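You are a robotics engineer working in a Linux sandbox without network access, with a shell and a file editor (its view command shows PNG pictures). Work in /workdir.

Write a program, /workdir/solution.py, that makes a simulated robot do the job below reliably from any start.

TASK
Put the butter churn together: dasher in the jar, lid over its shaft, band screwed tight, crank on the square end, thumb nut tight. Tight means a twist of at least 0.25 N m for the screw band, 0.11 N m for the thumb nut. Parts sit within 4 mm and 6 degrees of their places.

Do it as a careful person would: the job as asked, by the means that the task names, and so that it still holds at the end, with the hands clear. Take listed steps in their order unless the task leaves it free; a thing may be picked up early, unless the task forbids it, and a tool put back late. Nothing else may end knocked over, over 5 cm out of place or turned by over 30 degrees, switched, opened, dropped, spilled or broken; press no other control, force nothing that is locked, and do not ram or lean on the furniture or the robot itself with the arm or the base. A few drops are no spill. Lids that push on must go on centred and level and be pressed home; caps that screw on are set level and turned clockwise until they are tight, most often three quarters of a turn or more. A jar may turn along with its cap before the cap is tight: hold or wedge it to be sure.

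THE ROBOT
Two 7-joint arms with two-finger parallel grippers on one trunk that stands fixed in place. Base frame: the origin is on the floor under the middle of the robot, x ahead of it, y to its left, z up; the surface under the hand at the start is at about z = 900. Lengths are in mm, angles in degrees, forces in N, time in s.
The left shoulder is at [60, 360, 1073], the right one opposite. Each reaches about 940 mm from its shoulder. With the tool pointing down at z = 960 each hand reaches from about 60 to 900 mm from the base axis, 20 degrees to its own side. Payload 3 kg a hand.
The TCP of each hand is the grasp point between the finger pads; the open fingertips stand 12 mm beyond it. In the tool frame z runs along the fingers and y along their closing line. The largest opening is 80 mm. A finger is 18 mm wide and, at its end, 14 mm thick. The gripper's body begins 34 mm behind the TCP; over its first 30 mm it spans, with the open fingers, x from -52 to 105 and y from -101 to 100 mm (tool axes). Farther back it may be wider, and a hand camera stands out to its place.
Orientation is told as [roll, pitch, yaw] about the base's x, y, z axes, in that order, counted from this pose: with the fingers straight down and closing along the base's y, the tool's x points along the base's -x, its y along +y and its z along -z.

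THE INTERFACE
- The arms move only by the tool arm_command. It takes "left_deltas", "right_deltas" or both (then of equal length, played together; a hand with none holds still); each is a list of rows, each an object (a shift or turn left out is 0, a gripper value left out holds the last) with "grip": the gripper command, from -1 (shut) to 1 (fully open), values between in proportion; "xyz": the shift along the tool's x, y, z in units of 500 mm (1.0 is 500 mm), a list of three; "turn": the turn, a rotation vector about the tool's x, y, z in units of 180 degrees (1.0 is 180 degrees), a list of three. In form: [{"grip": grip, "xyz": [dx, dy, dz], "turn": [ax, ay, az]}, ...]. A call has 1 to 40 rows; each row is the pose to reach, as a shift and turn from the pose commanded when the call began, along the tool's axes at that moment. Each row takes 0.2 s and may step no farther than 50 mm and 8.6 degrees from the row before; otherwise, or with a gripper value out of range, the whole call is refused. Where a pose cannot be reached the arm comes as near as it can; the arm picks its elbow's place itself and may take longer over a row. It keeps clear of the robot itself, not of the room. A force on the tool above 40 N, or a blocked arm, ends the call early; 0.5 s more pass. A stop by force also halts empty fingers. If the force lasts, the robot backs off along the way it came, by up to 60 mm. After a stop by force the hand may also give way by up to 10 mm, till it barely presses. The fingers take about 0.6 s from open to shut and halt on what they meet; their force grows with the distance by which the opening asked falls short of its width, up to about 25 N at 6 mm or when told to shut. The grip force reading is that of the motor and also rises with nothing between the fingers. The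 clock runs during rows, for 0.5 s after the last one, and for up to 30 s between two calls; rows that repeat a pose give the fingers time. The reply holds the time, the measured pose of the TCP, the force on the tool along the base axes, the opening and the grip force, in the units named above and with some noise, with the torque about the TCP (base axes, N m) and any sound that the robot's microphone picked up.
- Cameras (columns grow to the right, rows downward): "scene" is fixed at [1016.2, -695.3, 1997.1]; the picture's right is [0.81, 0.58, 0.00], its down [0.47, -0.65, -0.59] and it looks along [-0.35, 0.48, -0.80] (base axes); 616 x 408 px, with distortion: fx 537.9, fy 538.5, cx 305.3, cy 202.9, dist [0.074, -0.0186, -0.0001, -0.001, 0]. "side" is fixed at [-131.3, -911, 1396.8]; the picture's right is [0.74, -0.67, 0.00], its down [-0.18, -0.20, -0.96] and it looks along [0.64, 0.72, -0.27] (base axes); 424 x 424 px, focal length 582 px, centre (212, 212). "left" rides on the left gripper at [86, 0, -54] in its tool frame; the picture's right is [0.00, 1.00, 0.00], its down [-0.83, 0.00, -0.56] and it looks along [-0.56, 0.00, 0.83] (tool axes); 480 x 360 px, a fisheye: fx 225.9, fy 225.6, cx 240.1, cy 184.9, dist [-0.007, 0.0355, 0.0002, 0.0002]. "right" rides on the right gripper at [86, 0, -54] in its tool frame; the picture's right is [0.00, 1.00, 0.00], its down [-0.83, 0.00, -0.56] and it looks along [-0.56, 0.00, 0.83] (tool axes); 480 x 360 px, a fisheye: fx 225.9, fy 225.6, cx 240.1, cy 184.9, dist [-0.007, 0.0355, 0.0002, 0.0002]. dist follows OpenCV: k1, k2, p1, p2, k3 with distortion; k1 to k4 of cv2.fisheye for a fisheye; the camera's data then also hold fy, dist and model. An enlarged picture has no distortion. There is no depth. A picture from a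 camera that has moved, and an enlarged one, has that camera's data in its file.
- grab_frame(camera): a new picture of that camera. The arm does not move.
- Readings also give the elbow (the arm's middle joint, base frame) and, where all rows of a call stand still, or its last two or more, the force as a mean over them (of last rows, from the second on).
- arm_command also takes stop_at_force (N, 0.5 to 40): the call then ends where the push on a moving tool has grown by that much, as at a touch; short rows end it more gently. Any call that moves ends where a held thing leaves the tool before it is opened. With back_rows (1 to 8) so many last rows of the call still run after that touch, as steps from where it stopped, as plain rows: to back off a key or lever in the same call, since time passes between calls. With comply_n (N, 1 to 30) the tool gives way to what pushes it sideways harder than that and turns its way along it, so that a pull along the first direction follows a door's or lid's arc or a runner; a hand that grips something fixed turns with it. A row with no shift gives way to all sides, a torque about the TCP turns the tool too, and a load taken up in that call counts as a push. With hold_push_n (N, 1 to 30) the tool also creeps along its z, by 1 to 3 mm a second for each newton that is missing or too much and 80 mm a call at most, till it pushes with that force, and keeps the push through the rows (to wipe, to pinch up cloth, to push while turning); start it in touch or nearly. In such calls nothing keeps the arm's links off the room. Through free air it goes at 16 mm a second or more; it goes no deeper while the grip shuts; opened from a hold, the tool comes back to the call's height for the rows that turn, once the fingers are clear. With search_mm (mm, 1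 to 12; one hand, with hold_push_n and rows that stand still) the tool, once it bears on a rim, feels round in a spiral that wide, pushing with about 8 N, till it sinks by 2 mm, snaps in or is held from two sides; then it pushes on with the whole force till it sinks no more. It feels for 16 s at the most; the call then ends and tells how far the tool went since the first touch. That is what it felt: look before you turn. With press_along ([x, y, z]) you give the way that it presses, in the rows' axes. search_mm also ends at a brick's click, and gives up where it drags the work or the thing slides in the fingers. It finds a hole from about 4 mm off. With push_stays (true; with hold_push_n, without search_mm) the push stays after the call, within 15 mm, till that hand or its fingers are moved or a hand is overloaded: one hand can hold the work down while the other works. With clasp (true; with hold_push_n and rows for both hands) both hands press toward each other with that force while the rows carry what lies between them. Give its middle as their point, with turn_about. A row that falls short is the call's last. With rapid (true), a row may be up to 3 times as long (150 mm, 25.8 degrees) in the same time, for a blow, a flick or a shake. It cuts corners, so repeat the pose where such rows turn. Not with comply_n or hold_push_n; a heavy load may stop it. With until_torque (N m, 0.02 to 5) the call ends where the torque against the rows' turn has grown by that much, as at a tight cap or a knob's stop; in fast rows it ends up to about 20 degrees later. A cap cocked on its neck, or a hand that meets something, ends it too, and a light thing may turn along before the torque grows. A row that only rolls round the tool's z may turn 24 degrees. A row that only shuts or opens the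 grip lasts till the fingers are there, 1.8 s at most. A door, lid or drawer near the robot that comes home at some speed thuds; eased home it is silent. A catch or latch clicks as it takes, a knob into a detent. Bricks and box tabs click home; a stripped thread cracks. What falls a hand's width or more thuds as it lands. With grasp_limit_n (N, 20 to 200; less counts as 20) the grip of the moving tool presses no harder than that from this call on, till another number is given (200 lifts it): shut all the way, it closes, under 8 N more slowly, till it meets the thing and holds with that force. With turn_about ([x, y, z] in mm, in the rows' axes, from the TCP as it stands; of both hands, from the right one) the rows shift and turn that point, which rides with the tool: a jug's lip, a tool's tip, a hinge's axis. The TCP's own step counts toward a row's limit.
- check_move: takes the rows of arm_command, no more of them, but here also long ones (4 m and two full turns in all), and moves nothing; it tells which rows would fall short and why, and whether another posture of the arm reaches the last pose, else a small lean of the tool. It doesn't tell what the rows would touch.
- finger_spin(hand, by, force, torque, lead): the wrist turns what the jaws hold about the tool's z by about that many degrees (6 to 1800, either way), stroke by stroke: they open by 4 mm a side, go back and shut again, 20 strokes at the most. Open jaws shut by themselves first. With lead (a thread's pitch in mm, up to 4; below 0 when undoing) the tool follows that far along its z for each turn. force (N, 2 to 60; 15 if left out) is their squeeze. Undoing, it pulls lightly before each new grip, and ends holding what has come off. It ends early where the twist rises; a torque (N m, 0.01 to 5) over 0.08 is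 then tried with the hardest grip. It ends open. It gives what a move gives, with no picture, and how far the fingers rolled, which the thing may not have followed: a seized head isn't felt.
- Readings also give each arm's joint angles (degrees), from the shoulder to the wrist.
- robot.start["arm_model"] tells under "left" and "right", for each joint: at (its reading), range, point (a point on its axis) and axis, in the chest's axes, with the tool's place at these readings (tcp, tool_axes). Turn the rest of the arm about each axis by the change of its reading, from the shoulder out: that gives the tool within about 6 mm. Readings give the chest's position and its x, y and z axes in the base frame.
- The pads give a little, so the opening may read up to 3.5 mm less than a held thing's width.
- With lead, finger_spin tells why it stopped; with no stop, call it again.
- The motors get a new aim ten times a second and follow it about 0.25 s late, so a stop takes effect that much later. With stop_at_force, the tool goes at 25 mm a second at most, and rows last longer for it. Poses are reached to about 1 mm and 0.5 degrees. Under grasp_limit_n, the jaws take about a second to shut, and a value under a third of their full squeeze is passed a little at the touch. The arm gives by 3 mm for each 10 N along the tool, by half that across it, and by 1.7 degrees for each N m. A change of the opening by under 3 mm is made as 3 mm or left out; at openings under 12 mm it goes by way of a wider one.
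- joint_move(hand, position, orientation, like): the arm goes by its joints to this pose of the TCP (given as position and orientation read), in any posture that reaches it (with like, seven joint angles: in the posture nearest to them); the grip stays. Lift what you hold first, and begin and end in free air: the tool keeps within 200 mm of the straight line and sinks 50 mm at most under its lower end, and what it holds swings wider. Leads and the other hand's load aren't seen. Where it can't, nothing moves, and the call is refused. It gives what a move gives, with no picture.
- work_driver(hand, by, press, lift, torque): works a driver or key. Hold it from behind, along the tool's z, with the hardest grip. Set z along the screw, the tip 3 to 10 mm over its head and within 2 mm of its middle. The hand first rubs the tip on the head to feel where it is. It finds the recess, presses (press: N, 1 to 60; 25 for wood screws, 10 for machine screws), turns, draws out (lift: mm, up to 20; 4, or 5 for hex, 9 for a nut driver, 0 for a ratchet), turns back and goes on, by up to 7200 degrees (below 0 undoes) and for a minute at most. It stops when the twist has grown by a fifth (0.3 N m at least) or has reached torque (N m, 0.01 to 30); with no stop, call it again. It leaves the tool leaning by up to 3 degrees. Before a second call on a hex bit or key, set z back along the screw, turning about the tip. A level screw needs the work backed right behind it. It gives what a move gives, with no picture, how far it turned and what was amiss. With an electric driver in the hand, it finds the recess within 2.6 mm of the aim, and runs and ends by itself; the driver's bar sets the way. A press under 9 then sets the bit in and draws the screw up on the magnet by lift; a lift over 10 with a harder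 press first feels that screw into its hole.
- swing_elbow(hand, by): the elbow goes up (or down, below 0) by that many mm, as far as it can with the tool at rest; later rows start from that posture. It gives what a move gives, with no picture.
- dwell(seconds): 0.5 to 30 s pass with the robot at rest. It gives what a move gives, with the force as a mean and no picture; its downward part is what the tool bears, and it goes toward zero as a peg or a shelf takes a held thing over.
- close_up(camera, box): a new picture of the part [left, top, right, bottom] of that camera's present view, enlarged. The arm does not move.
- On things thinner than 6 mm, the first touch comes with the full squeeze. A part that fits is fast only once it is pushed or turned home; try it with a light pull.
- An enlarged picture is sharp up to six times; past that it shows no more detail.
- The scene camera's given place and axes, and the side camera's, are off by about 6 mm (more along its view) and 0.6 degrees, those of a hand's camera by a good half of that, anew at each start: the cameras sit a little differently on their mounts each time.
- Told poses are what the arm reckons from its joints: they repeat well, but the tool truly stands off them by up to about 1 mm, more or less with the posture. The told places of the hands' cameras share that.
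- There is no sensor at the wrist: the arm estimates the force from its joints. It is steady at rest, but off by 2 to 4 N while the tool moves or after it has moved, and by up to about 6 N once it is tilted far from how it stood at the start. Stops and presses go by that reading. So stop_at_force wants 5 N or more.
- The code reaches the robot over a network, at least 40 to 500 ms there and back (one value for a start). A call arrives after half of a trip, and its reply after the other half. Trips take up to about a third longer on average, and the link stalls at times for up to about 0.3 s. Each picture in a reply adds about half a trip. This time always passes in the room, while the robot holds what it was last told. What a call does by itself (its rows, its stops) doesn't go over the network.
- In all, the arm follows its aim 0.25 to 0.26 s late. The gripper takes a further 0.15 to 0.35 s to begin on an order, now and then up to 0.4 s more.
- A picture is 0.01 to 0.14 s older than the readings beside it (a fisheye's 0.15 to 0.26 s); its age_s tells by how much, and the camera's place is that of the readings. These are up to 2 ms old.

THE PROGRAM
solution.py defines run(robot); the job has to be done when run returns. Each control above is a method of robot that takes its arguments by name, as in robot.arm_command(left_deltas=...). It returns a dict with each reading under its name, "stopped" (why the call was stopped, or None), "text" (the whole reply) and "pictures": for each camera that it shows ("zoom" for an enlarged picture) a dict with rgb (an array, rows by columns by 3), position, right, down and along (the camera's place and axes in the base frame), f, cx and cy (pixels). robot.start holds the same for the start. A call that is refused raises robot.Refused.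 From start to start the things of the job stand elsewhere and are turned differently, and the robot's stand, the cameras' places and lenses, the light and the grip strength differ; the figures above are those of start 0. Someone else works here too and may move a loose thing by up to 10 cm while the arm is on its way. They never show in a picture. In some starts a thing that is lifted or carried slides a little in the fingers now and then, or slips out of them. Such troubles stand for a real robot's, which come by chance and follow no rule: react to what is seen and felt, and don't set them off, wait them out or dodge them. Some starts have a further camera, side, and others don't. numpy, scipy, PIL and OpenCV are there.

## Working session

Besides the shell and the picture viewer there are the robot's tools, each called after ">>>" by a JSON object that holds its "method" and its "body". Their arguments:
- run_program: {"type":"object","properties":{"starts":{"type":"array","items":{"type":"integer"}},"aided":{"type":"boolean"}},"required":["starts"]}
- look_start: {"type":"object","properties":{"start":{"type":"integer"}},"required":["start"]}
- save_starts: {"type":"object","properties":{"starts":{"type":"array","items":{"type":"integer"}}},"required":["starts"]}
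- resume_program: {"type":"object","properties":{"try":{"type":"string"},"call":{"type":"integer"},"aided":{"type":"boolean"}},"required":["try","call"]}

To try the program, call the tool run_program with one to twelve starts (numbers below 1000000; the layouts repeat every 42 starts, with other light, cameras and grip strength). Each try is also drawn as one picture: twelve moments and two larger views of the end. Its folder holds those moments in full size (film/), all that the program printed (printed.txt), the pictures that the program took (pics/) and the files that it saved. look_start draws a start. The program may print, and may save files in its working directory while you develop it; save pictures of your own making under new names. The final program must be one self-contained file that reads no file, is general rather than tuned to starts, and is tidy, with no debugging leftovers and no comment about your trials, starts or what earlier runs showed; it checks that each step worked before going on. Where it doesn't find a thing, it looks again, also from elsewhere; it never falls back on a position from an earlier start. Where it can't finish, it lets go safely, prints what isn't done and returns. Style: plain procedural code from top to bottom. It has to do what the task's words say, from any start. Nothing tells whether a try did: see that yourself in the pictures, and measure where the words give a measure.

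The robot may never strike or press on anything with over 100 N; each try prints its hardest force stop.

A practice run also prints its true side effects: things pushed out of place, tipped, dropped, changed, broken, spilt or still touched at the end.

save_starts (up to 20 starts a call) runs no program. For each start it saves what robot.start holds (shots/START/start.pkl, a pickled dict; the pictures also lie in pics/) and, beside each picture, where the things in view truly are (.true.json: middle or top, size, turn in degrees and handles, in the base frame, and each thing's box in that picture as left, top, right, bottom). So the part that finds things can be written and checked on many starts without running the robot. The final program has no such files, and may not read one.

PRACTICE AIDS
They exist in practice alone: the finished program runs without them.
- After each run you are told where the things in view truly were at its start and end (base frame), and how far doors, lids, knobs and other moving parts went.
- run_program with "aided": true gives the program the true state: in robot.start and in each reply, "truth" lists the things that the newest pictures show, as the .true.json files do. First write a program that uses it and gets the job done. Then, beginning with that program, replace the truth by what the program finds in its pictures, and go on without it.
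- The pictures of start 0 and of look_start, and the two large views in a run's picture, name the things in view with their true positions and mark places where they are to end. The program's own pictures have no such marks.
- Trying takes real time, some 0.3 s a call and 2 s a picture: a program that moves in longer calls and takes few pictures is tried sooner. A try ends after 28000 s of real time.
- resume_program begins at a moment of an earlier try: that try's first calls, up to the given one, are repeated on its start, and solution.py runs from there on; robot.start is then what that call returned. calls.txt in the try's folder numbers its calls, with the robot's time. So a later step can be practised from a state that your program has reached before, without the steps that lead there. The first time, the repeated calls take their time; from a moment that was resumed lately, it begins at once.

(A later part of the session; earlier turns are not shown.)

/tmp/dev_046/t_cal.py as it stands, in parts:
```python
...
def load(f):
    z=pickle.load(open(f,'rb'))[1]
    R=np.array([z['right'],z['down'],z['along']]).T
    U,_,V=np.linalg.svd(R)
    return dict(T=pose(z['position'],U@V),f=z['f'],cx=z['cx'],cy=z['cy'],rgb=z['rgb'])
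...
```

```bash
cd /workdir/runs; grep -E 'rests|examine|SETBACK|PLAN|TRUTH|SOUND|REACH|grip |lower|survey' 047_start10/log.txt | cut -c1-330
```

```text
29 c30 v18 survey dasher 692,120 0.59 lid 649,251 0.82 band 614,-152 0.87 crank 576,-296 0.69 nut 678,-32 0.65 jar 590,57 0.41
29 c30 v18 PLAN nut right relay 94 [678. -33. 917. 110.  15.] [ 745. -109.  917.  155.  -48.] [ 7. 28.]
55 c38 v21 grip nut 20.10 28.00
68 c42 v21 lower -1.10 [-1.6 -0.8  0.7] 20.10
88 c53 v24 examine nut [ 752.  -112.   911.9]
88 c53 v24 rests nut (753.8 -108.8 900.7 y0.0 t0.0) 0.55 (757.3 -102.4 911.6 y56.3 t90.0) 0.50 (754.3 -108.4 915.4 y180.0 t180.0) 0.47 {'name': 'thumb nut', 'centre': [754.0, -110.0, 910.0], 'size': [21.0, 21.0, 14.0], 'yaw': 66.0, 'tilt': 59, 'foot_top_z': [894.0, 925.0]}
88 c54 v24 TRUTH jar[590, 56, 975]y-163t0 dasher[693, 120, 999]y-172t0 lid[649, 251, 916]y146t0 band[614, -152, 908]y81t0 crank[584, -269, 921]y72t0 nut[754, -110, 910]y66t59
88 c54 v24 PLAN crank right relay 13 [ 592. -241.  930.  130.  -50.] [ 604. -393.  943.   85.   40.] [30. 40.]
113 c62 v27 grip crank 16.00 27.70
127 c66 v27 lower -2.20 [ 1.4 -0.5  4.9] 16.00
143 c77 v30 examine crank [ 584.   -376.    927.24]
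143 c77 v30 rests crank (549.9 -365.7 901.0 y-3.0 t0.0) 0.32 (552.6 -356.9 910.1 y-12.3 t90.0) 0.64 (549.7 -370.8 909.8 y-6.8 t90.0) 0.46 {'name': 'crank', 'centre': [574.0, -383.0, 909.0], 'size': [74.0, 19.0, 42.0], 'yaw': -10.0, 'tilt': 90, 'foot_top_z': [898.0, 920.0]}
143 c78 v30 TRUTH jar[590, 56, 975]y-163t0 dasher[693, 120, 999]y-172t0 lid[649, 251, 916]y146t0 band[614, -152, 908]y81t0 crank[574, -383, 909]y-10t90 nut[754, -110, 910]y66t59
143 c78 v30 PLAN crank right relay 21 [ 601. -397.  917.   78.   30.] [ 602. -381.  930.  123.  -58.] [30. 35.]
160 c86 v33 grip crank 15.60 28.20
174 c90 v33 lower -1.40 [-0.1 -0.7  3.2] 15.60
192 c101 v36 examine crank [ 584.   -400.    914.64]
192 c101 v36 rests crank (559.1 -416.6 900.0 y32.2 t0.0) 0.75 (555.4 -412.6 910.7 y41.4 t90.0) 0.31 (564.9 -426.0 911.0 y30.8 t90.0) 0.36 {'name': 'crank', 'centre': [581.0, -402.0, 921.0], 'size': [74.0, 19.0, 42.0], 'yaw': 31.0, 'tilt': 0, 'foot_top_z': [900.0, 942.0]}
192 c102 v36 TRUTH jar[590, 56, 975]y-163t0 dasher[693, 120, 999]y-172t0 lid[649, 251, 916]y146t0 band[614, -152, 908]y81t0 crank[581, -402, 921]y31t0 nut[754, -110, 910]y66t59
192 c102 v36 PLAN band right relay 8 [ 613. -153.  917.   40.   30.] [ 578. -201.  937.  130.  -60.] [30. 30.]
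221 c110 v39 grip band 67.80 27.40
236 c115 v39 lower -1.00 [-0.4  0.6  1.5] 67.80
254 c126 v42 examine band [ 584.   -208.    935.29]
254 c126 v42 rests band (602.9 -223.4 900.9 y-0.0 t0.0) 0.30 (586.6 -215.5 935.7 y131.2 t90.0) 0.62 (601.3 -226.2 917.7 y-180.0 t180.0) 0.32 {'name': 'screw band', 'centre': [580.0, -210.0, 934.0], 'size': [69.0, 69.0, 16.0], 'yaw': -140.0, 'tilt': 90, 'foot_top_z': [887.0, 982.0]}
254 c127 v42 TRUTH jar[590, 56, 975]y-163t0 dasher[693, 120, 999]y-172t0 lid[649, 251, 916]y146t0 band[580, -210, 934]y-140t90 crank[581, -402, 921]y31t0 nut[754, -110, 910]y66t59
254 c127 v42 PLAN band right relay 103 [ 581. -209.  939.  131.  -15.] [ 582. -206.  932.  131.  -60.] [30. 41.]
278 c135 v45 grip band 68.20 27.70
290 c139 v45 lower -1.40 [1.2 0.1 0.7] 68.20
311 c151 v48 examine band [ 584.   -208.    930.91]
311 c151 v48 rests band (576.1 -197.6 901.4 y-0.0 t0.0) 0.42 (579.5 -208.6 935.4 y67.8 t90.0) 0.29 (575.8 -197.6 916.6 y180.0 t180.0) 0.79 {'name': 'screw band', 'centre': [575.0, -198.0, 908.0], 'size': [69.0, 69.0, 16.0], 'yaw': -83.0, 'tilt': 180, 'foot_top_z': [900.0, 916.0]}
311 c152 v48 TRUTH jar[590, 56, 975]y-163t0 dasher[693, 120, 999]y-172t0 lid[649, 251, 916]y146t0 band[575, -198, 908]y-83t180 crank[581, -402, 921]y31t0 nut[754, -110, 910]y66t59
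311 c152 v48 PLAN band right relay 186 [ 574. -197.  917.  170.  -50.] [ 577. -213.  938.   35.   42.] [23. 31.]
345 c161 v51 grip band 68.20 28.20
360 c166 v51 lower -0.10 [-1.3 -0.1  1.5] 68.20
378 c177 v54 examine band [ 584.   -208.    935.51]
378 c177 v54 rests band (616.2 -202.0 901.2 y-0.0 t0.0) 0.26 (581.7 -213.3 933.7 y35.0 t90.0) 0.80 (607.5 -191.8 917.4 y180.0 t180.0) 0.25 {'name': 'screw band', 'centre': [588.0, -209.0, 935.0], 'size': [69.0, 69.0, 16.0], 'yaw': 125.0, 'tilt': 90, 'foot_top_z': [894.0, 975.0]}
378 c178 v54 TRUTH jar[590, 56, 975]y-163t0 dasher[693, 120, 999]y-172t0 lid[649, 251, 916]y146t0 band[588, -209, 935]y125t90 crank[581, -402, 921]y31t0 nut[754, -110, 910]y66t59
378 c178 v54 PLAN band left relay 103 [ 588. -209.  937. -145.   -0.] [ 582.  -89.  927. -145.  -58.] [15. 19.]
400 c186 v57 grip band 67.60 27.50
413 c190 v57 lower -2.00 [-2.3  1.1  2.8] 67.60
432 c201 v60 examine band [584.   -88.   925.49]
432 c201 v60 rests band (583.6 -89.0 899.8 y0.0 t0.0) 0.88 (570.6 -68.4 934.5 y-16.7 t90.0) 0.25 (583.5 -88.9 914.9 y-180.0 t180.0) 0.63 {'name': 'screw band', 'centre': [583.0, -90.0, 908.0], 'size': [69.0, 69.0, 16.0], 'yaw': 116.0, 'tilt': 0, 'foot_top_z': [900.0, 916.0]}
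432 c202 v60 TRUTH jar[590, 56, 975]y-163t0 dasher[693, 120, 999]y-172t0 lid[649, 251, 916]y146t0 band[583, -90, 908]y116t0 crank[581, -402, 921]y31t0 nut[754, -110, 910]y66t59
432 c202 v60 PLAN lid left relay 83 [ 650.  252.  917. -130.   30.] [ 579.  314.  933. -130.  -60.] [30. 31.]
459 c210 v63 grip lid 58.70 28.30
472 c214 v63 lower 2.90 [-3.2 -0.4  2.2] 58.70
473 c215 v63 lower 2.80 [-3.4 -0.5  1.8] 58.70
491 c227 v66 examine lid [584.  320.  931.8]
491 c227 v66 rests lid (576.9 306.3 901.4 y0.0 t0.0) 0.26 (580.8 315.8 928.4 y50.5 t127.0) 0.71 (584.7 313.9 932.9 y180.0 t180.0) 0.30 {'name': 'churn lid', 'centre': [573.0, 307.0, 918.0], 'size': [62.0, 62.0, 32.0], 'yaw': 131.0, 'tilt': 128, 'foot_top_z': [878.0, 957.0]}
491 c228 v66 TRUTH jar[590, 56, 975]y-163t0 dasher[693, 120, 999]y-172t0 lid[573, 307, 918]y131t128 band[583, -90, 908]y116t0 crank[581, -402, 921]y31t0 nut[754, -110, 910]y66t59
491 c228 v66 PLAN lid left relay 2 [ 579.  313.  928. -129.   15.] [ 583.  319.  930. -129.  -38.] [30. 32.]
513 c236 v69 grip lid 59.10 28.20
525 c240 v69 lower 0.20 [-0.6  0.3  1.2] 59.10
541 c251 v72 examine lid [584.   320.   924.51]
541 c251 v72 rests lid (589.6 322.4 901.5 y-0.0 t0.0) 0.28 (582.2 320.8 929.4 y-176.8 t127.0) 0.48 (586.2 321.0 933.5 y-180.0 t180.0) 1.00 {'name': 'churn lid', 'centre': [585.0, 321.0, 916.0], 'size': [62.0, 62.0, 32.0], 'yaw': 126.0, 'tilt': 180, 'foot_top_z': [900.0, 932.0]}
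541 c252 v72 TRUTH jar[590, 56, 975]y-163t0 dasher[693, 120, 999]y-172t0 lid[585, 321, 916]y126t180 band[583, -90, 908]y116t0 crank[581, -402, 921]y31t0 nut[754, -110, 910]y66t59
541 c252 v72 PLAN lid left relay 183 [ 587.  322.  931. -140.   30.] [ 580.  316.  933. -140.  -60.] [30. 26.]
567 c260 v75 grip lid 60.40 27.70
580 c264 v75 lower -1.20 [-2.1  0.5  0.6] 60.40
598 c275 v78 examine lid [584.  320.  931.8]
598 c275 v78 rests lid (613.0 325.8 901.0 y-0.0 t0.0) 0.28 (605.8 314.3 928.8 y-124.8 t127.0) 0.82 (608.4 321.5 933.3 y-180.0 t180.0) 0.49 {'name': 'churn lid', 'centre': [612.0, 326.0, 918.0], 'size': [62.0, 62.0, 32.0], 'yaw': 115.0, 'tilt': 128, 'foot_top_z': [874.0, 962.0]}
598 c276 v78 TRUTH jar[590, 56, 975]y-163t0 dasher[693, 120, 999]y-172t0 lid[612, 326, 918]y115t128 band[583, -90, 908]y116t0 crank[581, -402, 921]y31t0 nut[754, -110, 910]y66t59
598 c276 v78 PLAN lid left relay 88 [610. 320. 927.  55. -50.] [652. 271. 925.  10.  36.] [30. 27.]
621 c284 v81 grip lid 59.10 28.30
634 c288 v81 lower -2.60 [-1.2  0.2  3.4] 59.10
655 c300 v84 examine lid [656.   272.   925.09]
655 c300 v84 rests lid (662.7 272.8 900.9 y-0.0 t0.0) 0.97 (658.6 276.8 929.0 y160.9 t127.0) 0.18 (659.2 277.2 932.8 y-180.0 t180.0) 0.13 {'name': 'churn lid', 'centre': [662.0, 273.0, 916.0], 'size': [62.0, 62.0, 32.0], 'yaw': 146.0, 'tilt': 0, 'foot_top_z': [900.0, 932.0]}
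655 c301 v84 TRUTH jar[590, 56, 975]y-163t0 dasher[693, 120, 999]y-172t0 lid[662, 273, 916]y146t0 band[583, -90, 908]y116t0 crank[581, -402, 921]y31t0 nut[754, -110, 910]y66t59
655 c301 v84 PLAN dasher left relay 38 [ 691.  122. 1043.  -60.   45.] [544. 270. 920. 120. -50.] [30. 24.]
680 c309 v87 grip dasher 9.30 27.70
697 c316 v89 lower -3.20 [ 0.2 -1.1  2.8] 9.30
719 c329 v92 examine dasher [584.   200.   925.37]
719 c329 v92 rests dasher (575.9 198.6 901.2 y-67.3 t0.0) 0.32 (604.9 140.8 928.9 y-146.6 t97.0) 0.85 {'name': 'wooden dasher', 'centre': [561.0, 229.0, 915.0], 'size': [51.0, 51.0, 198.0], 'yaw': 33.0, 'tilt': 97, 'foot_top_z': [867.0, 964.0]}
719 c330 v92 TRUTH jar[590, 56, 975]y-163t0 dasher[561, 229, 915]y33t97 lid[662, 273, 916]y146t0 band[583, -90, 908]y116t0 crank[581, -402, 921]y31t0 nut[754, -110, 910]y66t59
719 c330 v92 PLAN dasher left relay 17 [542. 267. 917. 116. -42.] [ 582.  204. 1043.  -64.   54.] [30. 26.]
747 c339 v95 grip dasher 9.10 28.00
764 c346 v97 lower 0.10 [ 1.  -1.5  2.3] 9.10
780 c357 v100 examine dasher [584.  200.  962.6]
780 c357 v100 rests dasher (583.1 200.5 900.7 y-18.7 t0.0) 0.93 (523.3 264.3 928.6 y4.3 t97.0) 0.32 {'name': 'wooden dasher', 'centre': [582.0, 201.0, 999.0], 'size': [51.0, 51.0, 198.0], 'yaw': 162.0, 'tilt': 0, 'foot_top_z': [900.0, 1097.0]}
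780 c358 v100 TRUTH jar[590, 56, 975]y-163t0 dasher[582, 201, 999]y162t0 lid[662, 273, 916]y146t0 band[583, -90, 908]y116t0 crank[581, -402, 921]y31t0 nut[754, -110, 910]y66t59
```

```bash
cd /workdir/runs; grep -E 'rests|examine|SETBACK|PLAN|TRUTH|SOUND|REACH|grip |lower|survey' 047_start23/log.txt | cut -c1-330
```

```text
36 c30 v18 survey dasher 644,131 0.52 lid 689,-150 0.86 band 637,-273 0.86 crank 603,-127 0.70 nut 765,-266 0.71 jar 709,-20 0.42
36 c30 v18 PLAN nut right relay 62 [ 763. -265.  917.  150.  -50.] [ 774. -224.  917.  -75.   30.] [17.  4.]
65 c38 v21 grip nut 19.30 36.20
84 c43 v21 lower -1.90 [ 0.  -0.3  1.7] 18.70
106 c54 v24 examine nut [ 776.   -232.    913.03]
106 c54 v24 rests nut (775.1 -227.0 901.4 y0.0 t0.0) 0.45 (777.8 -236.1 910.8 y-75.0 t90.0) 0.75 (776.6 -226.5 914.7 y-180.0 t180.0) 0.47 {'name': 'thumb nut', 'centre': [776.0, -230.0, 910.0], 'size': [21.0, 21.0, 14.0], 'yaw': -165.0, 'tilt': 90, 'foot_top_z': [896.0, 923.0]}
106 c55 v24 TRUTH jar[709, -19, 975]y-172t0 dasher[645, 132, 999]y-78t0 lid[689, -149, 916]y-165t0 band[637, -273, 908]y-133t0 crank[613, -102, 921]y67t0 nut[776, -230, 910]y-165t90
106 c55 v24 PLAN nut right relay 114 [ 776. -228.  916.  105.   -0.] [ 772. -230.  917.  150.  -48.] [ 8. 21.]
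125 c63 v27 grip nut 18.70 35.80
138 c67 v27 lower -2.90 [0.6 1.4 5.8] 18.70
161 c79 v30 examine nut [ 776.   -232.    914.89]
161 c79 v30 rests nut (769.6 -227.8 898.5 y0.0 t0.0) 0.81 (776.7 -225.6 910.8 y-165.1 t90.0) 0.42 (769.6 -227.8 914.9 y-180.0 t180.0) 0.88 {'name': 'thumb nut', 'centre': [770.0, -228.0, 907.0], 'size': [21.0, 21.0, 14.0], 'yaw': 172.0, 'tilt': 180, 'foot_top_z': [900.0, 914.0]}
161 c80 v30 TRUTH jar[709, -19, 975]y-172t0 dasher[645, 132, 999]y-78t0 lid[689, -149, 916]y-165t0 band[637, -273, 908]y-133t0 crank[613, -102, 921]y67t0 nut[770, -228, 907]y172t180
161 c80 v30 PLAN nut right relay 261 [ 768. -227.  917.  160.  -42.] [673. 221. 917.  25.  32.] [ 8. 10.]
184 c88 v33 grip nut 19.30 35.70
197 c92 v33 SETBACK the right hand did not get there (stopped in row 13 (right hand): the force on the tool passed its limit at 51 N (the readings are from after the stop); the commanded pose is now the measured one)
212 c97 v33 lower 0.10 [0.4 1.4 1.7] 19.20
224 c104 v33 TRUTH jar[709, -19, 975]y-172t0 dasher[645, 132, 999]y-78t0 lid[689, -149, 916]y-165t0 band[637, -273, 908]y-133t0 crank[613, -102, 921]y67t0 nut[770, -228, 907]y174t180
266 c134 v49 survey dasher 644,132 0.52 lid 689,-150 0.85 band 637,-273 0.85 crank 603,-127 0.72 nut 770,-228 0.69 jar 709,-19 0.41
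291 c142 v52 examine nut [ 770.   -228.    907.73]
291 c142 v52 rests nut (769.3 -227.5 899.4 y0.0 t0.0) 0.71 (761.2 -229.0 911.4 y18.7 t90.0) 0.47 (769.8 -227.6 915.1 y-180.0 t180.0) 0.73 {'name': 'thumb nut', 'centre': [770.0, -228.0, 907.0], 'size': [21.0, 21.0, 14.0], 'yaw': 174.0, 'tilt': 180, 'foot_top_z': [900.0, 914.0]}
291 c142 v52 PLAN crank right relay 29 [624. -76. 931.  40.  30.] [ 610. -440.  917.  130.  -48.] [30. 32.]
316 c150 v55 grip crank 16.00 35.40
332 c155 v55 lower -1.00 [0.5 1.2 2.8] 16.00
353 c166 v58 examine crank [ 632.   -448.    933.93]
353 c166 v58 rests crank (674.5 -412.6 901.2 y-129.1 t0.0) 0.34 (678.0 -415.2 909.7 y-138.5 t90.0) 0.60 (663.3 -424.0 910.4 y-141.3 t90.0) 0.35 {'name': 'crank', 'centre': [643.0, -419.0, 909.0], 'size': [74.0, 19.0, 42.0], 'yaw': -137.0, 'tilt': 90, 'foot_top_z': [898.0, 920.0]}
353 c167 v58 TRUTH jar[709, -19, 975]y-172t0 dasher[645, 132, 999]y-78t0 lid[689, -149, 916]y-165t0 band[637, -273, 908]y-133t0 crank[643, -419, 909]y-137t90 nut[770, -228, 907]y174t180
353 c167 v58 PLAN crank right relay 23 [ 617. -430.  917.  132.  -50.] [ 617. -470.  931.  132.   38.] [30. 38.]
375 c175 v61 grip crank 15.40 35.90
389 c179 v61 lower -0.80 [-0.1 -2.4  0.2] 15.40
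409 c190 v64 examine crank [ 632.   -448.    914.64]
409 c190 v64 rests crank (655.6 -427.9 899.6 y-139.9 t0.0) 0.93 (662.2 -434.4 910.7 y-135.8 t90.0) 0.35 (654.2 -422.9 910.5 y-157.4 t90.0) 0.30 {'name': 'crank', 'centre': [634.0, -446.0, 921.0], 'size': [74.0, 19.0, 42.0], 'yaw': -140.0, 'tilt': 0, 'foot_top_z': [900.0, 942.0]}
409 c191 v64 TRUTH jar[709, -19, 975]y-172t0 dasher[645, 132, 999]y-78t0 lid[689, -149, 916]y-165t0 band[637, -273, 908]y-133t0 crank[634, -446, 921]y-140t0 nut[770, -228, 907]y174t180
409 c191 v64 PLAN band right relay 4 [ 636. -272.  917.  -70.   30.] [ 628. -264.  937. -115.  -60.] [30. 38.]
441 c199 v67 grip band 67.80 36.30
455 c203 v67 lower -1.90 [ 0.2 -2.   2. ] 67.80
480 c216 v70 examine band [ 632.  -256.   935.3]
480 c216 v70 rests band (643.1 -233.9 900.8 y0.0 t0.0) 0.23 (635.8 -247.6 934.2 y-115.1 t90.0) 0.66 (643.2 -233.8 917.3 y180.0 t180.0) 0.25 {'name': 'screw band', 'centre': [632.0, -256.0, 934.0], 'size': [69.0, 69.0, 16.0], 'yaw': 156.0, 'tilt': 88, 'foot_top_z': [888.0, 981.0]}
480 c217 v70 TRUTH jar[709, -19, 975]y-172t0 dasher[645, 132, 999]y-78t0 lid[689, -149, 916]y-165t0 band[632, -256, 934]y156t88 crank[634, -446, 921]y-140t0 nut[770, -228, 907]y174t180
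480 c217 v70 PLAN band right relay 43 [ 633. -253.  936.   65.  -42.] [ 630. -257.  921.   20.   32.] [21. 28.]
501 c225 v73 grip band 68.00 36.00
515 c229 v73 lower 1.10 [0.5 0.  2. ] 68.00
533 c240 v76 examine band [ 632.   -256.    918.58]
533 c240 v76 rests band (628.8 -257.4 900.7 y-0.0 t0.0) 0.44 (615.4 -239.4 935.7 y-7.4 t90.0) 0.28 (628.6 -257.1 916.0 y180.0 t180.0) 0.79 {'name': 'screw band', 'centre': [628.0, -258.0, 908.0], 'size': [69.0, 69.0, 16.0], 'yaw': 83.0, 'tilt': 180, 'foot_top_z': [900.0, 916.0]}
533 c241 v76 TRUTH jar[709, -19, 975]y-172t0 dasher[645, 132, 999]y-78t0 lid[689, -149, 916]y-165t0 band[628, -258, 908]y83t180 crank[634, -446, 921]y-140t0 nut[770, -228, 907]y174t180
533 c241 v76 PLAN band right relay 184 [ 628. -256.  917.  -80.   30.] [ 627. -263.  937. -125.  -60.] [30. 27.]
564 c249 v79 grip band 68.10 36.10
578 c253 v79 lower -1.40 [ 0.8 -0.3  1.4] 68.10
586 c255 v79 REACH right hand out of reach, approached as far as the arm can: row 14 (row 14: joint 5, 6 at its end (1 is at the shoulder); short by 2.0 mm and 10.0 degrees) [-21.7, -37.6, -1.4, 130.5, -0.8, 86.9, -67.7] [76.4, 62.4, -62.3, 99.0, 164.9, -33.1, 97.9]
586 c255 v79 SETBACK the right hand did not get there (out of reach)
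589 c258 v79 REACH right hand out of reach, approached as far as the arm can: row 1 (row 1: joint 5, 6 at its end (1 is at the shoulder); short by 7.0 mm and 8.0 degrees) [-21.7, -37.6, -1.4, 130.4, -0.8, 86.9, -67.7] [76.5, 62.3, -62.5, 99.5, 164.8, -32.5, 98.3]
595 c261 v79 TRUTH jar[709, -18, 975]y-172t0 dasher[645, 132, 999]y-78t0 lid[674, -87, 916]y-135t0 band[702, -235, 908]y41t180 crank[634, -446, 921]y-140t0 nut[770, -228, 907]y174t180
637 c291 v95 survey dasher 644,131 0.53 lid 674,-87 0.72 band 701,-235 0.69 crank 655,-427 0.70 nut 770,-228 0.70 jar 710,-18 0.43
658 c299 v98 examine band [ 701.   -235.    908.67]
658 c299 v98 rests band (702.2 -234.9 902.9 y-0.0 t0.0) 0.47 (690.4 -217.0 935.1 y-10.9 t90.0) 0.29 (702.1 -234.9 918.2 y-180.0 t180.0) 0.75 {'name': 'screw band', 'centre': [702.0, -235.0, 908.0], 'size': [69.0, 69.0, 16.0], 'yaw': 41.0, 'tilt': 180, 'foot_top_z': [900.0, 916.0]}
658 c299 v98 PLAN band right relay 185 [ 701. -234.  917.  -30.   30.] [ 629. -286.  937. -120.  -60.] [29. 37.]
687 c307 v101 grip band 68.10 36.60
702 c312 v101 lower -1.30 [ 1.  -1.2  1.6] 68.10
724 c324 v104 examine band [ 632.  -280.   935.3]
724 c324 v104 rests band (649.7 -264.4 900.5 y0.0 t0.0) 0.25 (631.2 -287.9 935.9 y61.2 t90.0) 0.68 (648.9 -263.9 917.9 y-180.0 t180.0) 0.25 {'name': 'screw band', 'centre': [636.0, -281.0, 935.0], 'size': [69.0, 69.0, 16.0], 'yaw': -30.0, 'tilt': 90, 'foot_top_z': [889.0, 980.0]}
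724 c325 v104 TRUTH jar[709, -18, 975]y-172t0 dasher[645, 132, 999]y-78t0 lid[674, -87, 916]y-135t0 band[636, -281, 935]y-30t90 crank[634, -446, 921]y-140t0 nut[770, -228, 907]y174t180
724 c325 v104 PLAN lid right relay 119 [673. -88. 917.  70.  30.] [ 625. -133.  933.  160.  -60.] [16. 40.]
747 c333 v107 grip lid 60.10 35.90
751 c335 v107 SOUND heard: thud
751 c335 v107 SETBACK the right hand did not get there (stopped in row 9 (right hand): the held thing left the tool; the commanded pose is now the measured one)
753 c336 v107 SOUND heard: thud, thud
761 c339 v107 lower -2.30 [-0.2  0.   4.5] 0.00
761 c339 v107 SETBACK the part slipped out of the fingers
767 c341 v107 PLAN dasher right relay 37 [ 643.  129. 1043.   70.   45.] [ 556. -108.  919.  160.  -50.] [30. 33.]
793 c349 v110 grip dasher 9.20 36.00
810 c356 v112 lower -4.10 [-0.4  1.9  3.3] 8.90
830 c367 v115 examine dasher [ 632.   -136.    923.88]
830 c367 v115 rests dasher (629.2 -130.4 900.7 y158.0 t0.0) 0.31 (689.7 -150.6 927.3 y-102.0 t97.0) 0.71 {'name': 'wooden dasher', 'centre': [599.0, -120.0, 913.0], 'size': [51.0, 51.0, 198.0], 'yaw': 81.0, 'tilt': 101, 'foot_top_z': [859.0, 967.0]}
830 c368 v115 TRUTH jar[709, -18, 975]y-172t0 dasher[599, -120, 913]y81t101 lid[279, -57, 16]y55t180 band[636, -281, 935]y-30t90 crank[634, -446, 921]y-140t0 nut[770, -228, 907]y174t180
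830 c368 v115 PLAN dasher right relay 13 [ 556. -105.  917.  161.  -42.] [ 636. -144. 1042.  116.   56.] [30. 39.]
860 c376 v118 grip dasher 8.70 36.50
874 c382 v120 lower -0.30 [ 1.4 -2.2  1.2] 8.70
896 c394 v123 examine dasher [ 632.  -136.   962.6]
896 c394 v123 rests dasher (631.3 -135.3 900.5 y-18.7 t0.0) 0.94 (580.1 -236.2 927.9 y-167.9 t97.0) 0.32 {'name': 'wooden dasher', 'centre': [631.0, -136.0, 999.0], 'size': [51.0, 51.0, 198.0], 'yaw': -19.0, 'tilt': 0, 'foot_top_z': [900.0, 1098.0]}
896 c395 v123 TRUTH jar[709, -18, 975]y-172t0 dasher[631, -136, 999]y-19t0 lid[279, -57, 16]y55t180 band[636, -281, 935]y-30t90 crank[634, -446, 921]y-140t0 nut[770, -228, 907]y174t180
```

```bash
cd /workdir/runs; grep -E '^c(8[0-9]|9[0-9]|24[0-9]|25[0-9]|26[01]|32[6-9]|33[0-9]) ' 047_start23/joints.txt; sed -n '88,95p;253,262p;333,337p' 047_start23/calls.txt | cut -c1-300; ls 047_start23 | grep -v pkl; ls 047_start23/film
```

```text
c81 right [674.1, -192.4, 1165.7, 160.5, -42.0, 0.4] [-1.6, -1.4, 20.2, 117.2, -42.9, 37.2, -112.9]
c82 right [673.5, -193.5, 963.1, 160.4, -42.0, 0.3] [1.1, 15.9, 15.4, 121.7, -78.8, 27.0, -77.3]
c84 right [734.7, -215.6, 933.2, 160.4, -41.9, 0.3] [-2.6, 27.0, 16.1, 110.4, -81.7, 26.7, -79.7]
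c86 right [766.9, -227.8, 917.4, 160.4, -42.0, 0.3] [-3.0, 32.8, 15.1, 103.9, -81.5, 26.1, -82.2]
c88 right [766.9, -227.5, 917.3, 160.0, -42.0, 0.3] [-2.9, 32.8, 15.1, 103.9, -81.4, 26.4, -82.0]
c89 right [673.0, -193.2, 963.8, 160.0, -42.0, 0.3] [-1.1, 16.0, 17.8, 121.7, -79.0, 27.9, -77.1]
c90 right [674.8, 102.2, 1165.5, 58.4, 13.6, -0.2] [21.1, 37.4, 25.0, 57.1, -11.1, 75.1, -17.1]
c91 right [674.8, 200.4, 1166.2, 25.0, 32.1, 0.0] [36.0, 38.7, 13.2, 59.6, -22.9, 53.3, 28.2]
c92 right [672.2, 210.8, 1033.6, 27.7, 29.5, -4.0] [36.7, 44.7, 12.1, 67.1, -29.3, 44.4, 33.5]
c93 right [672.7, -95.2, 1160.5, 126.3, -23.0, -0.3] [7.7, 19.0, 26.6, 84.3, -32.0, 78.8, -86.9]
c94 right [674.0, -193.7, 1166.7, 159.5, -41.9, -0.4] [-3.2, -1.5, 21.6, 117.2, -42.4, 37.0, -112.7]
c95 right [675.0, -193.7, 962.7, 160.0, -42.3, -0.1] [-3.1, 16.5, 19.8, 121.4, -80.6, 28.0, -76.1]
c96 right [767.2, -227.9, 939.1, 160.1, -42.0, 0.3] [-4.6, 30.8, 17.2, 104.6, -78.8, 27.2, -85.1]
c97 right [766.9, -227.1, 917.3, 160.1, -41.9, 0.3] [-3.5, 33.0, 15.9, 103.8, -81.8, 26.6, -81.9]
c98 right [767.0, -227.2, 917.2, 160.1, -42.0, 0.3] [-3.5, 33.0, 15.9, 103.8, -81.8, 26.6, -81.9]
c99 right [767.2, -228.0, 938.9, 160.1, -41.9, 0.3] [-4.4, 30.7, 16.9, 104.6, -78.5, 27.1, -85.3]
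c240 right [379.3, -499.8, 1230.2, 45.2, 0.2, 0.0] [-26.8, -37.6, 2.1, 130.4, 1.5, 87.1, -70.4]
c242 right [629.3, -256.0, 1165.3, -80.2, 30.3, -0.1] [-86.5, -34.8, 88.9, 102.0, 4.9, 75.0, 82.4]
c243 right [628.5, -256.5, 1027.1, -80.1, 30.3, -0.1] [-90.9, -40.1, 99.1, 114.6, 10.7, 58.8, 85.2]
c245 right [628.1, -257.5, 955.3, -80.1, 30.3, -0.1] [-96.1, -43.4, 107.2, 117.9, 14.1, 51.1, 86.5]
c247 right [628.0, -256.5, 917.1, -80.1, 30.2, -0.1] [-98.9, -46.1, 111.6, 118.5, 16.8, 47.4, 86.7]
c249 right [628.1, -256.5, 917.1, -80.1, 30.2, -0.1] [-98.9, -46.1, 111.6, 118.5, 16.8, 47.4, 86.7]
c250 right [627.5, -257.0, 1027.3, -80.0, 30.1, -0.0] [-90.8, -39.3, 99.1, 115.0, 10.2, 58.5, 85.5]
c251 right [601.2, -301.2, 1165.8, -124.9, -60.1, 0.1] [-62.0, -24.1, 49.3, 132.6, 85.7, 68.9, 72.5]
c252 right [626.7, -262.5, 958.3, 234.7, -60.0, -0.5] [-56.8, 18.9, 61.2, 132.7, 90.4, 30.9, 43.1]
c253 right [627.3, -262.9, 935.4, 234.6, -60.0, -0.6] [-54.5, 23.3, 59.1, 131.8, 91.5, 28.7, 38.9]
c254 right [627.3, -262.9, 935.4, 234.6, -60.0, -0.6] [-54.5, 23.3, 59.1, 131.8, 91.5, 28.7, 38.9]
c255 right [626.3, -264.0, 940.9, 132.5, -60.2, -0.5] [76.4, 62.4, -62.3, 99.0, 164.9, -33.1, 97.9]
c256 left [379.8, 499.7, 1230.2, -44.9, 0.2, 0.2] [-21.7, -37.6, -1.4, 130.4, -0.8, 86.9, -67.7]
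c257 right [626.3, -264.1, 941.0, 132.7, -60.2, -0.5] [76.4, 62.4, -62.3, 99.1, 164.8, -33.0, 97.9]
c258 right [626.5, -265.5, 941.2, 131.8, -60.1, -1.5] [76.5, 62.3, -62.5, 99.5, 164.8, -32.5, 98.3]
c259 right [380.4, -499.7, 1229.7, 44.9, 0.2, -0.1] [-21.9, -37.5, -1.2, 130.4, -0.6, 86.9, -67.8]
c260 left [379.9, 499.7, 1230.2, -44.9, 0.2, 0.2] [-21.7, -37.6, -1.4, 130.4, -0.8, 86.9, -67.7]
c326 right [652.1, -147.5, 1165.6, 70.1, 30.0, -0.1] [-18.5, 2.8, 33.4, 108.0, 28.1, 54.9, -68.8]
c327 right [651.7, -148.6, 1007.6, 70.0, 30.0, -0.2] [-18.9, 13.8, 36.6, 119.9, 28.9, 34.1, -76.5]
c329 right [666.2, -110.2, 948.4, 70.1, 30.0, -0.2] [-12.4, 24.2, 34.2, 116.6, 23.5, 26.0, -72.5]
c331 right [674.2, -89.3, 917.2, 70.0, 30.0, -0.1] [-8.6, 29.8, 32.3, 113.9, 21.0, 22.5, -70.6]
c333 right [674.2, -89.4, 917.1, 70.0, 30.0, -0.1] [-8.6, 29.8, 32.3, 113.9, 21.0, 22.6, -70.6]
c334 right [652.1, -148.1, 1007.2, 70.0, 30.0, -0.1] [-19.2, 14.1, 36.9, 119.7, 28.5, 34.1, -76.2]
c335 right [643.9, -143.8, 1165.0, 81.3, 18.5, -0.1] [-18.2, 7.1, 36.1, 100.4, 13.6, 66.1, -68.6]
c336 right [651.6, -148.3, 1166.1, 70.2, 30.0, -0.1] [-20.4, 2.8, 35.3, 108.0, 28.0, 55.0, -68.9]
c337 right [651.9, -146.7, 1007.5, 69.8, 30.0, -0.1] [-17.3, 13.7, 35.1, 119.7, 29.4, 34.2, -76.4]
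c338 right [673.1, -88.2, 938.8, 69.8, 29.9, -0.0] [-8.2, 27.0, 31.9, 113.9, 21.9, 24.9, -69.8]
c339 right [673.4, -89.0, 915.1, 69.8, 30.0, -0.1] [-7.9, 29.8, 31.7, 114.0, 21.6, 22.2, -70.9]
88 184.9 s arm_command
89 186.7 s arm_command
90 191.9 s arm_command
91 193.9 s arm_command
92 197.2 s arm_command
93 202.1 s arm_command
94 203.9 s arm_command
95 206.3 s arm_command
253 578.7 s arm_command
254 580.0 s arm_command
255 586.0 s arm_command
256 587.5 s arm_command
257 588.6 s arm_command
258 589.6 s arm_command
259 594.8 s joint_move
260 595.9 s arm_command
261 596.2 s grab_frame
262 599.1 s arm_command
333 747.5 s arm_command
334 749.4 s arm_command
335 751.8 s arm_command
336 753.4 s arm_command
337 755.5 s arm_command
calls.txt
film
film.png
joints.txt
log.txt
pics
printed.txt
solution.py
00_0s.png
01_53s.png
02_93s.png
03_130s.png
04_182s.png
05_250s.png
06_356s.png
07_482s.png
08_629s.png
09_726s.png
10_838s.png
11_904s.png
```

```bash
cd /workdir/dev; cat sv.py; cat lg.sh; cat mkres.sh; python3 - <<'E'
import pickle
s=pickle.load(open('/workdir/runs/047_start23/state_nut90.pkl','rb'))
print(s['arms']['right']['range'], s['arms']['left']['range'])
E
python3 sv.py 047_start23 5 300 28 29 30 50 51 52 19 20 21 31 32 33 047_start10/22 047_start10/23 047_start10/24
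```

```text
# usage: sv.py run cols size n[:shape@part,...] ...
import sys,pickle,glob,types
A=sys.argv[1:]
src=''.join(open('/workdir/dev/'+f+'.py').read() for f in 'head geo shapes vision arm motion scene plan job'.split())
exec(open('/workdir/dev/dbg.py').read()); exec(src)
def V(run,n): return LV(f'/workdir/runs/{run}/v{int(n):03d}_*.pkl')
if A and A[0]!='x':
    ims=[]
    for a in A[3:]:
        run=A[0]
        if '/' in a: run,a=a.split('/')
        n,*names=a.split(':'); v=V(run,n); items=[]
        for nm in (names[0].split(',') if names else []):
            if nm=='held': items.append((SHAPES[v['held'][1]],v['tool']@v['held'][2]))
            else: items.append((SHAPES[nm],v['parts'][nm]))
        im=draw(v,items,int(A[2]),1.5); cv2.putText(im,a,(5,18),0,.6,(0,255,255),2); ims.append(im)
    sheet(ims,'/workdir/v/a.png',int(A[1]))
#!/bin/bash
# usage: lg.sh run_start [from-pattern] [width]
sed -n "/${2:-.}/,\$p" /workdir/runs/$1/log.txt | grep -v "grip band\|grip nut\|TRUTH" | cut -d' ' -f2- | sed 's/True//; s/ t0.0//g; s/  */ /g; s/\[ /[/g' | awk '/ stroke /{printf "%s%s", (j?"\n":""), $0; j=1; next} {if(j&&/ open /){printf " o%s d%s",$4,$5} else {if(j&&/follow/){$1="";$2="";$3="";$4="";print " |" $0} else print (j?"\n":"") $0; j=0}}' | sed 's/  */ /g' | cut -c1-${3:-190}
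#!/bin/bash
# usage: mkres.sh run checkpoint [python statement]
cat > /workdir/dev/res.py <<F

def run(robot):
    STATE.update(pickle.load(open('/workdir/runs/$1/state_$2.pkl', 'rb')), robot=robot)
    $3
    assemble()
F
/workdir/dev/b.sh res.py; grep "CHECKPOINT $2\$" /workdir/runs/$1/log.txt
[[-164.0, 164.0], [-99.0, 99.0], [-164.0, 164.0], [6.0, 174.0], [-164.0, 164.0], [-33.0, 179.0], [-209.0, 119.0]] [[-164.0, 164.0], [-99.0, 99.0], [-164.0, 164.0], [6.0, 174.0], [-164.0, 164.0], [-33.0, 179.0], [-209.0, 119.0]]
```

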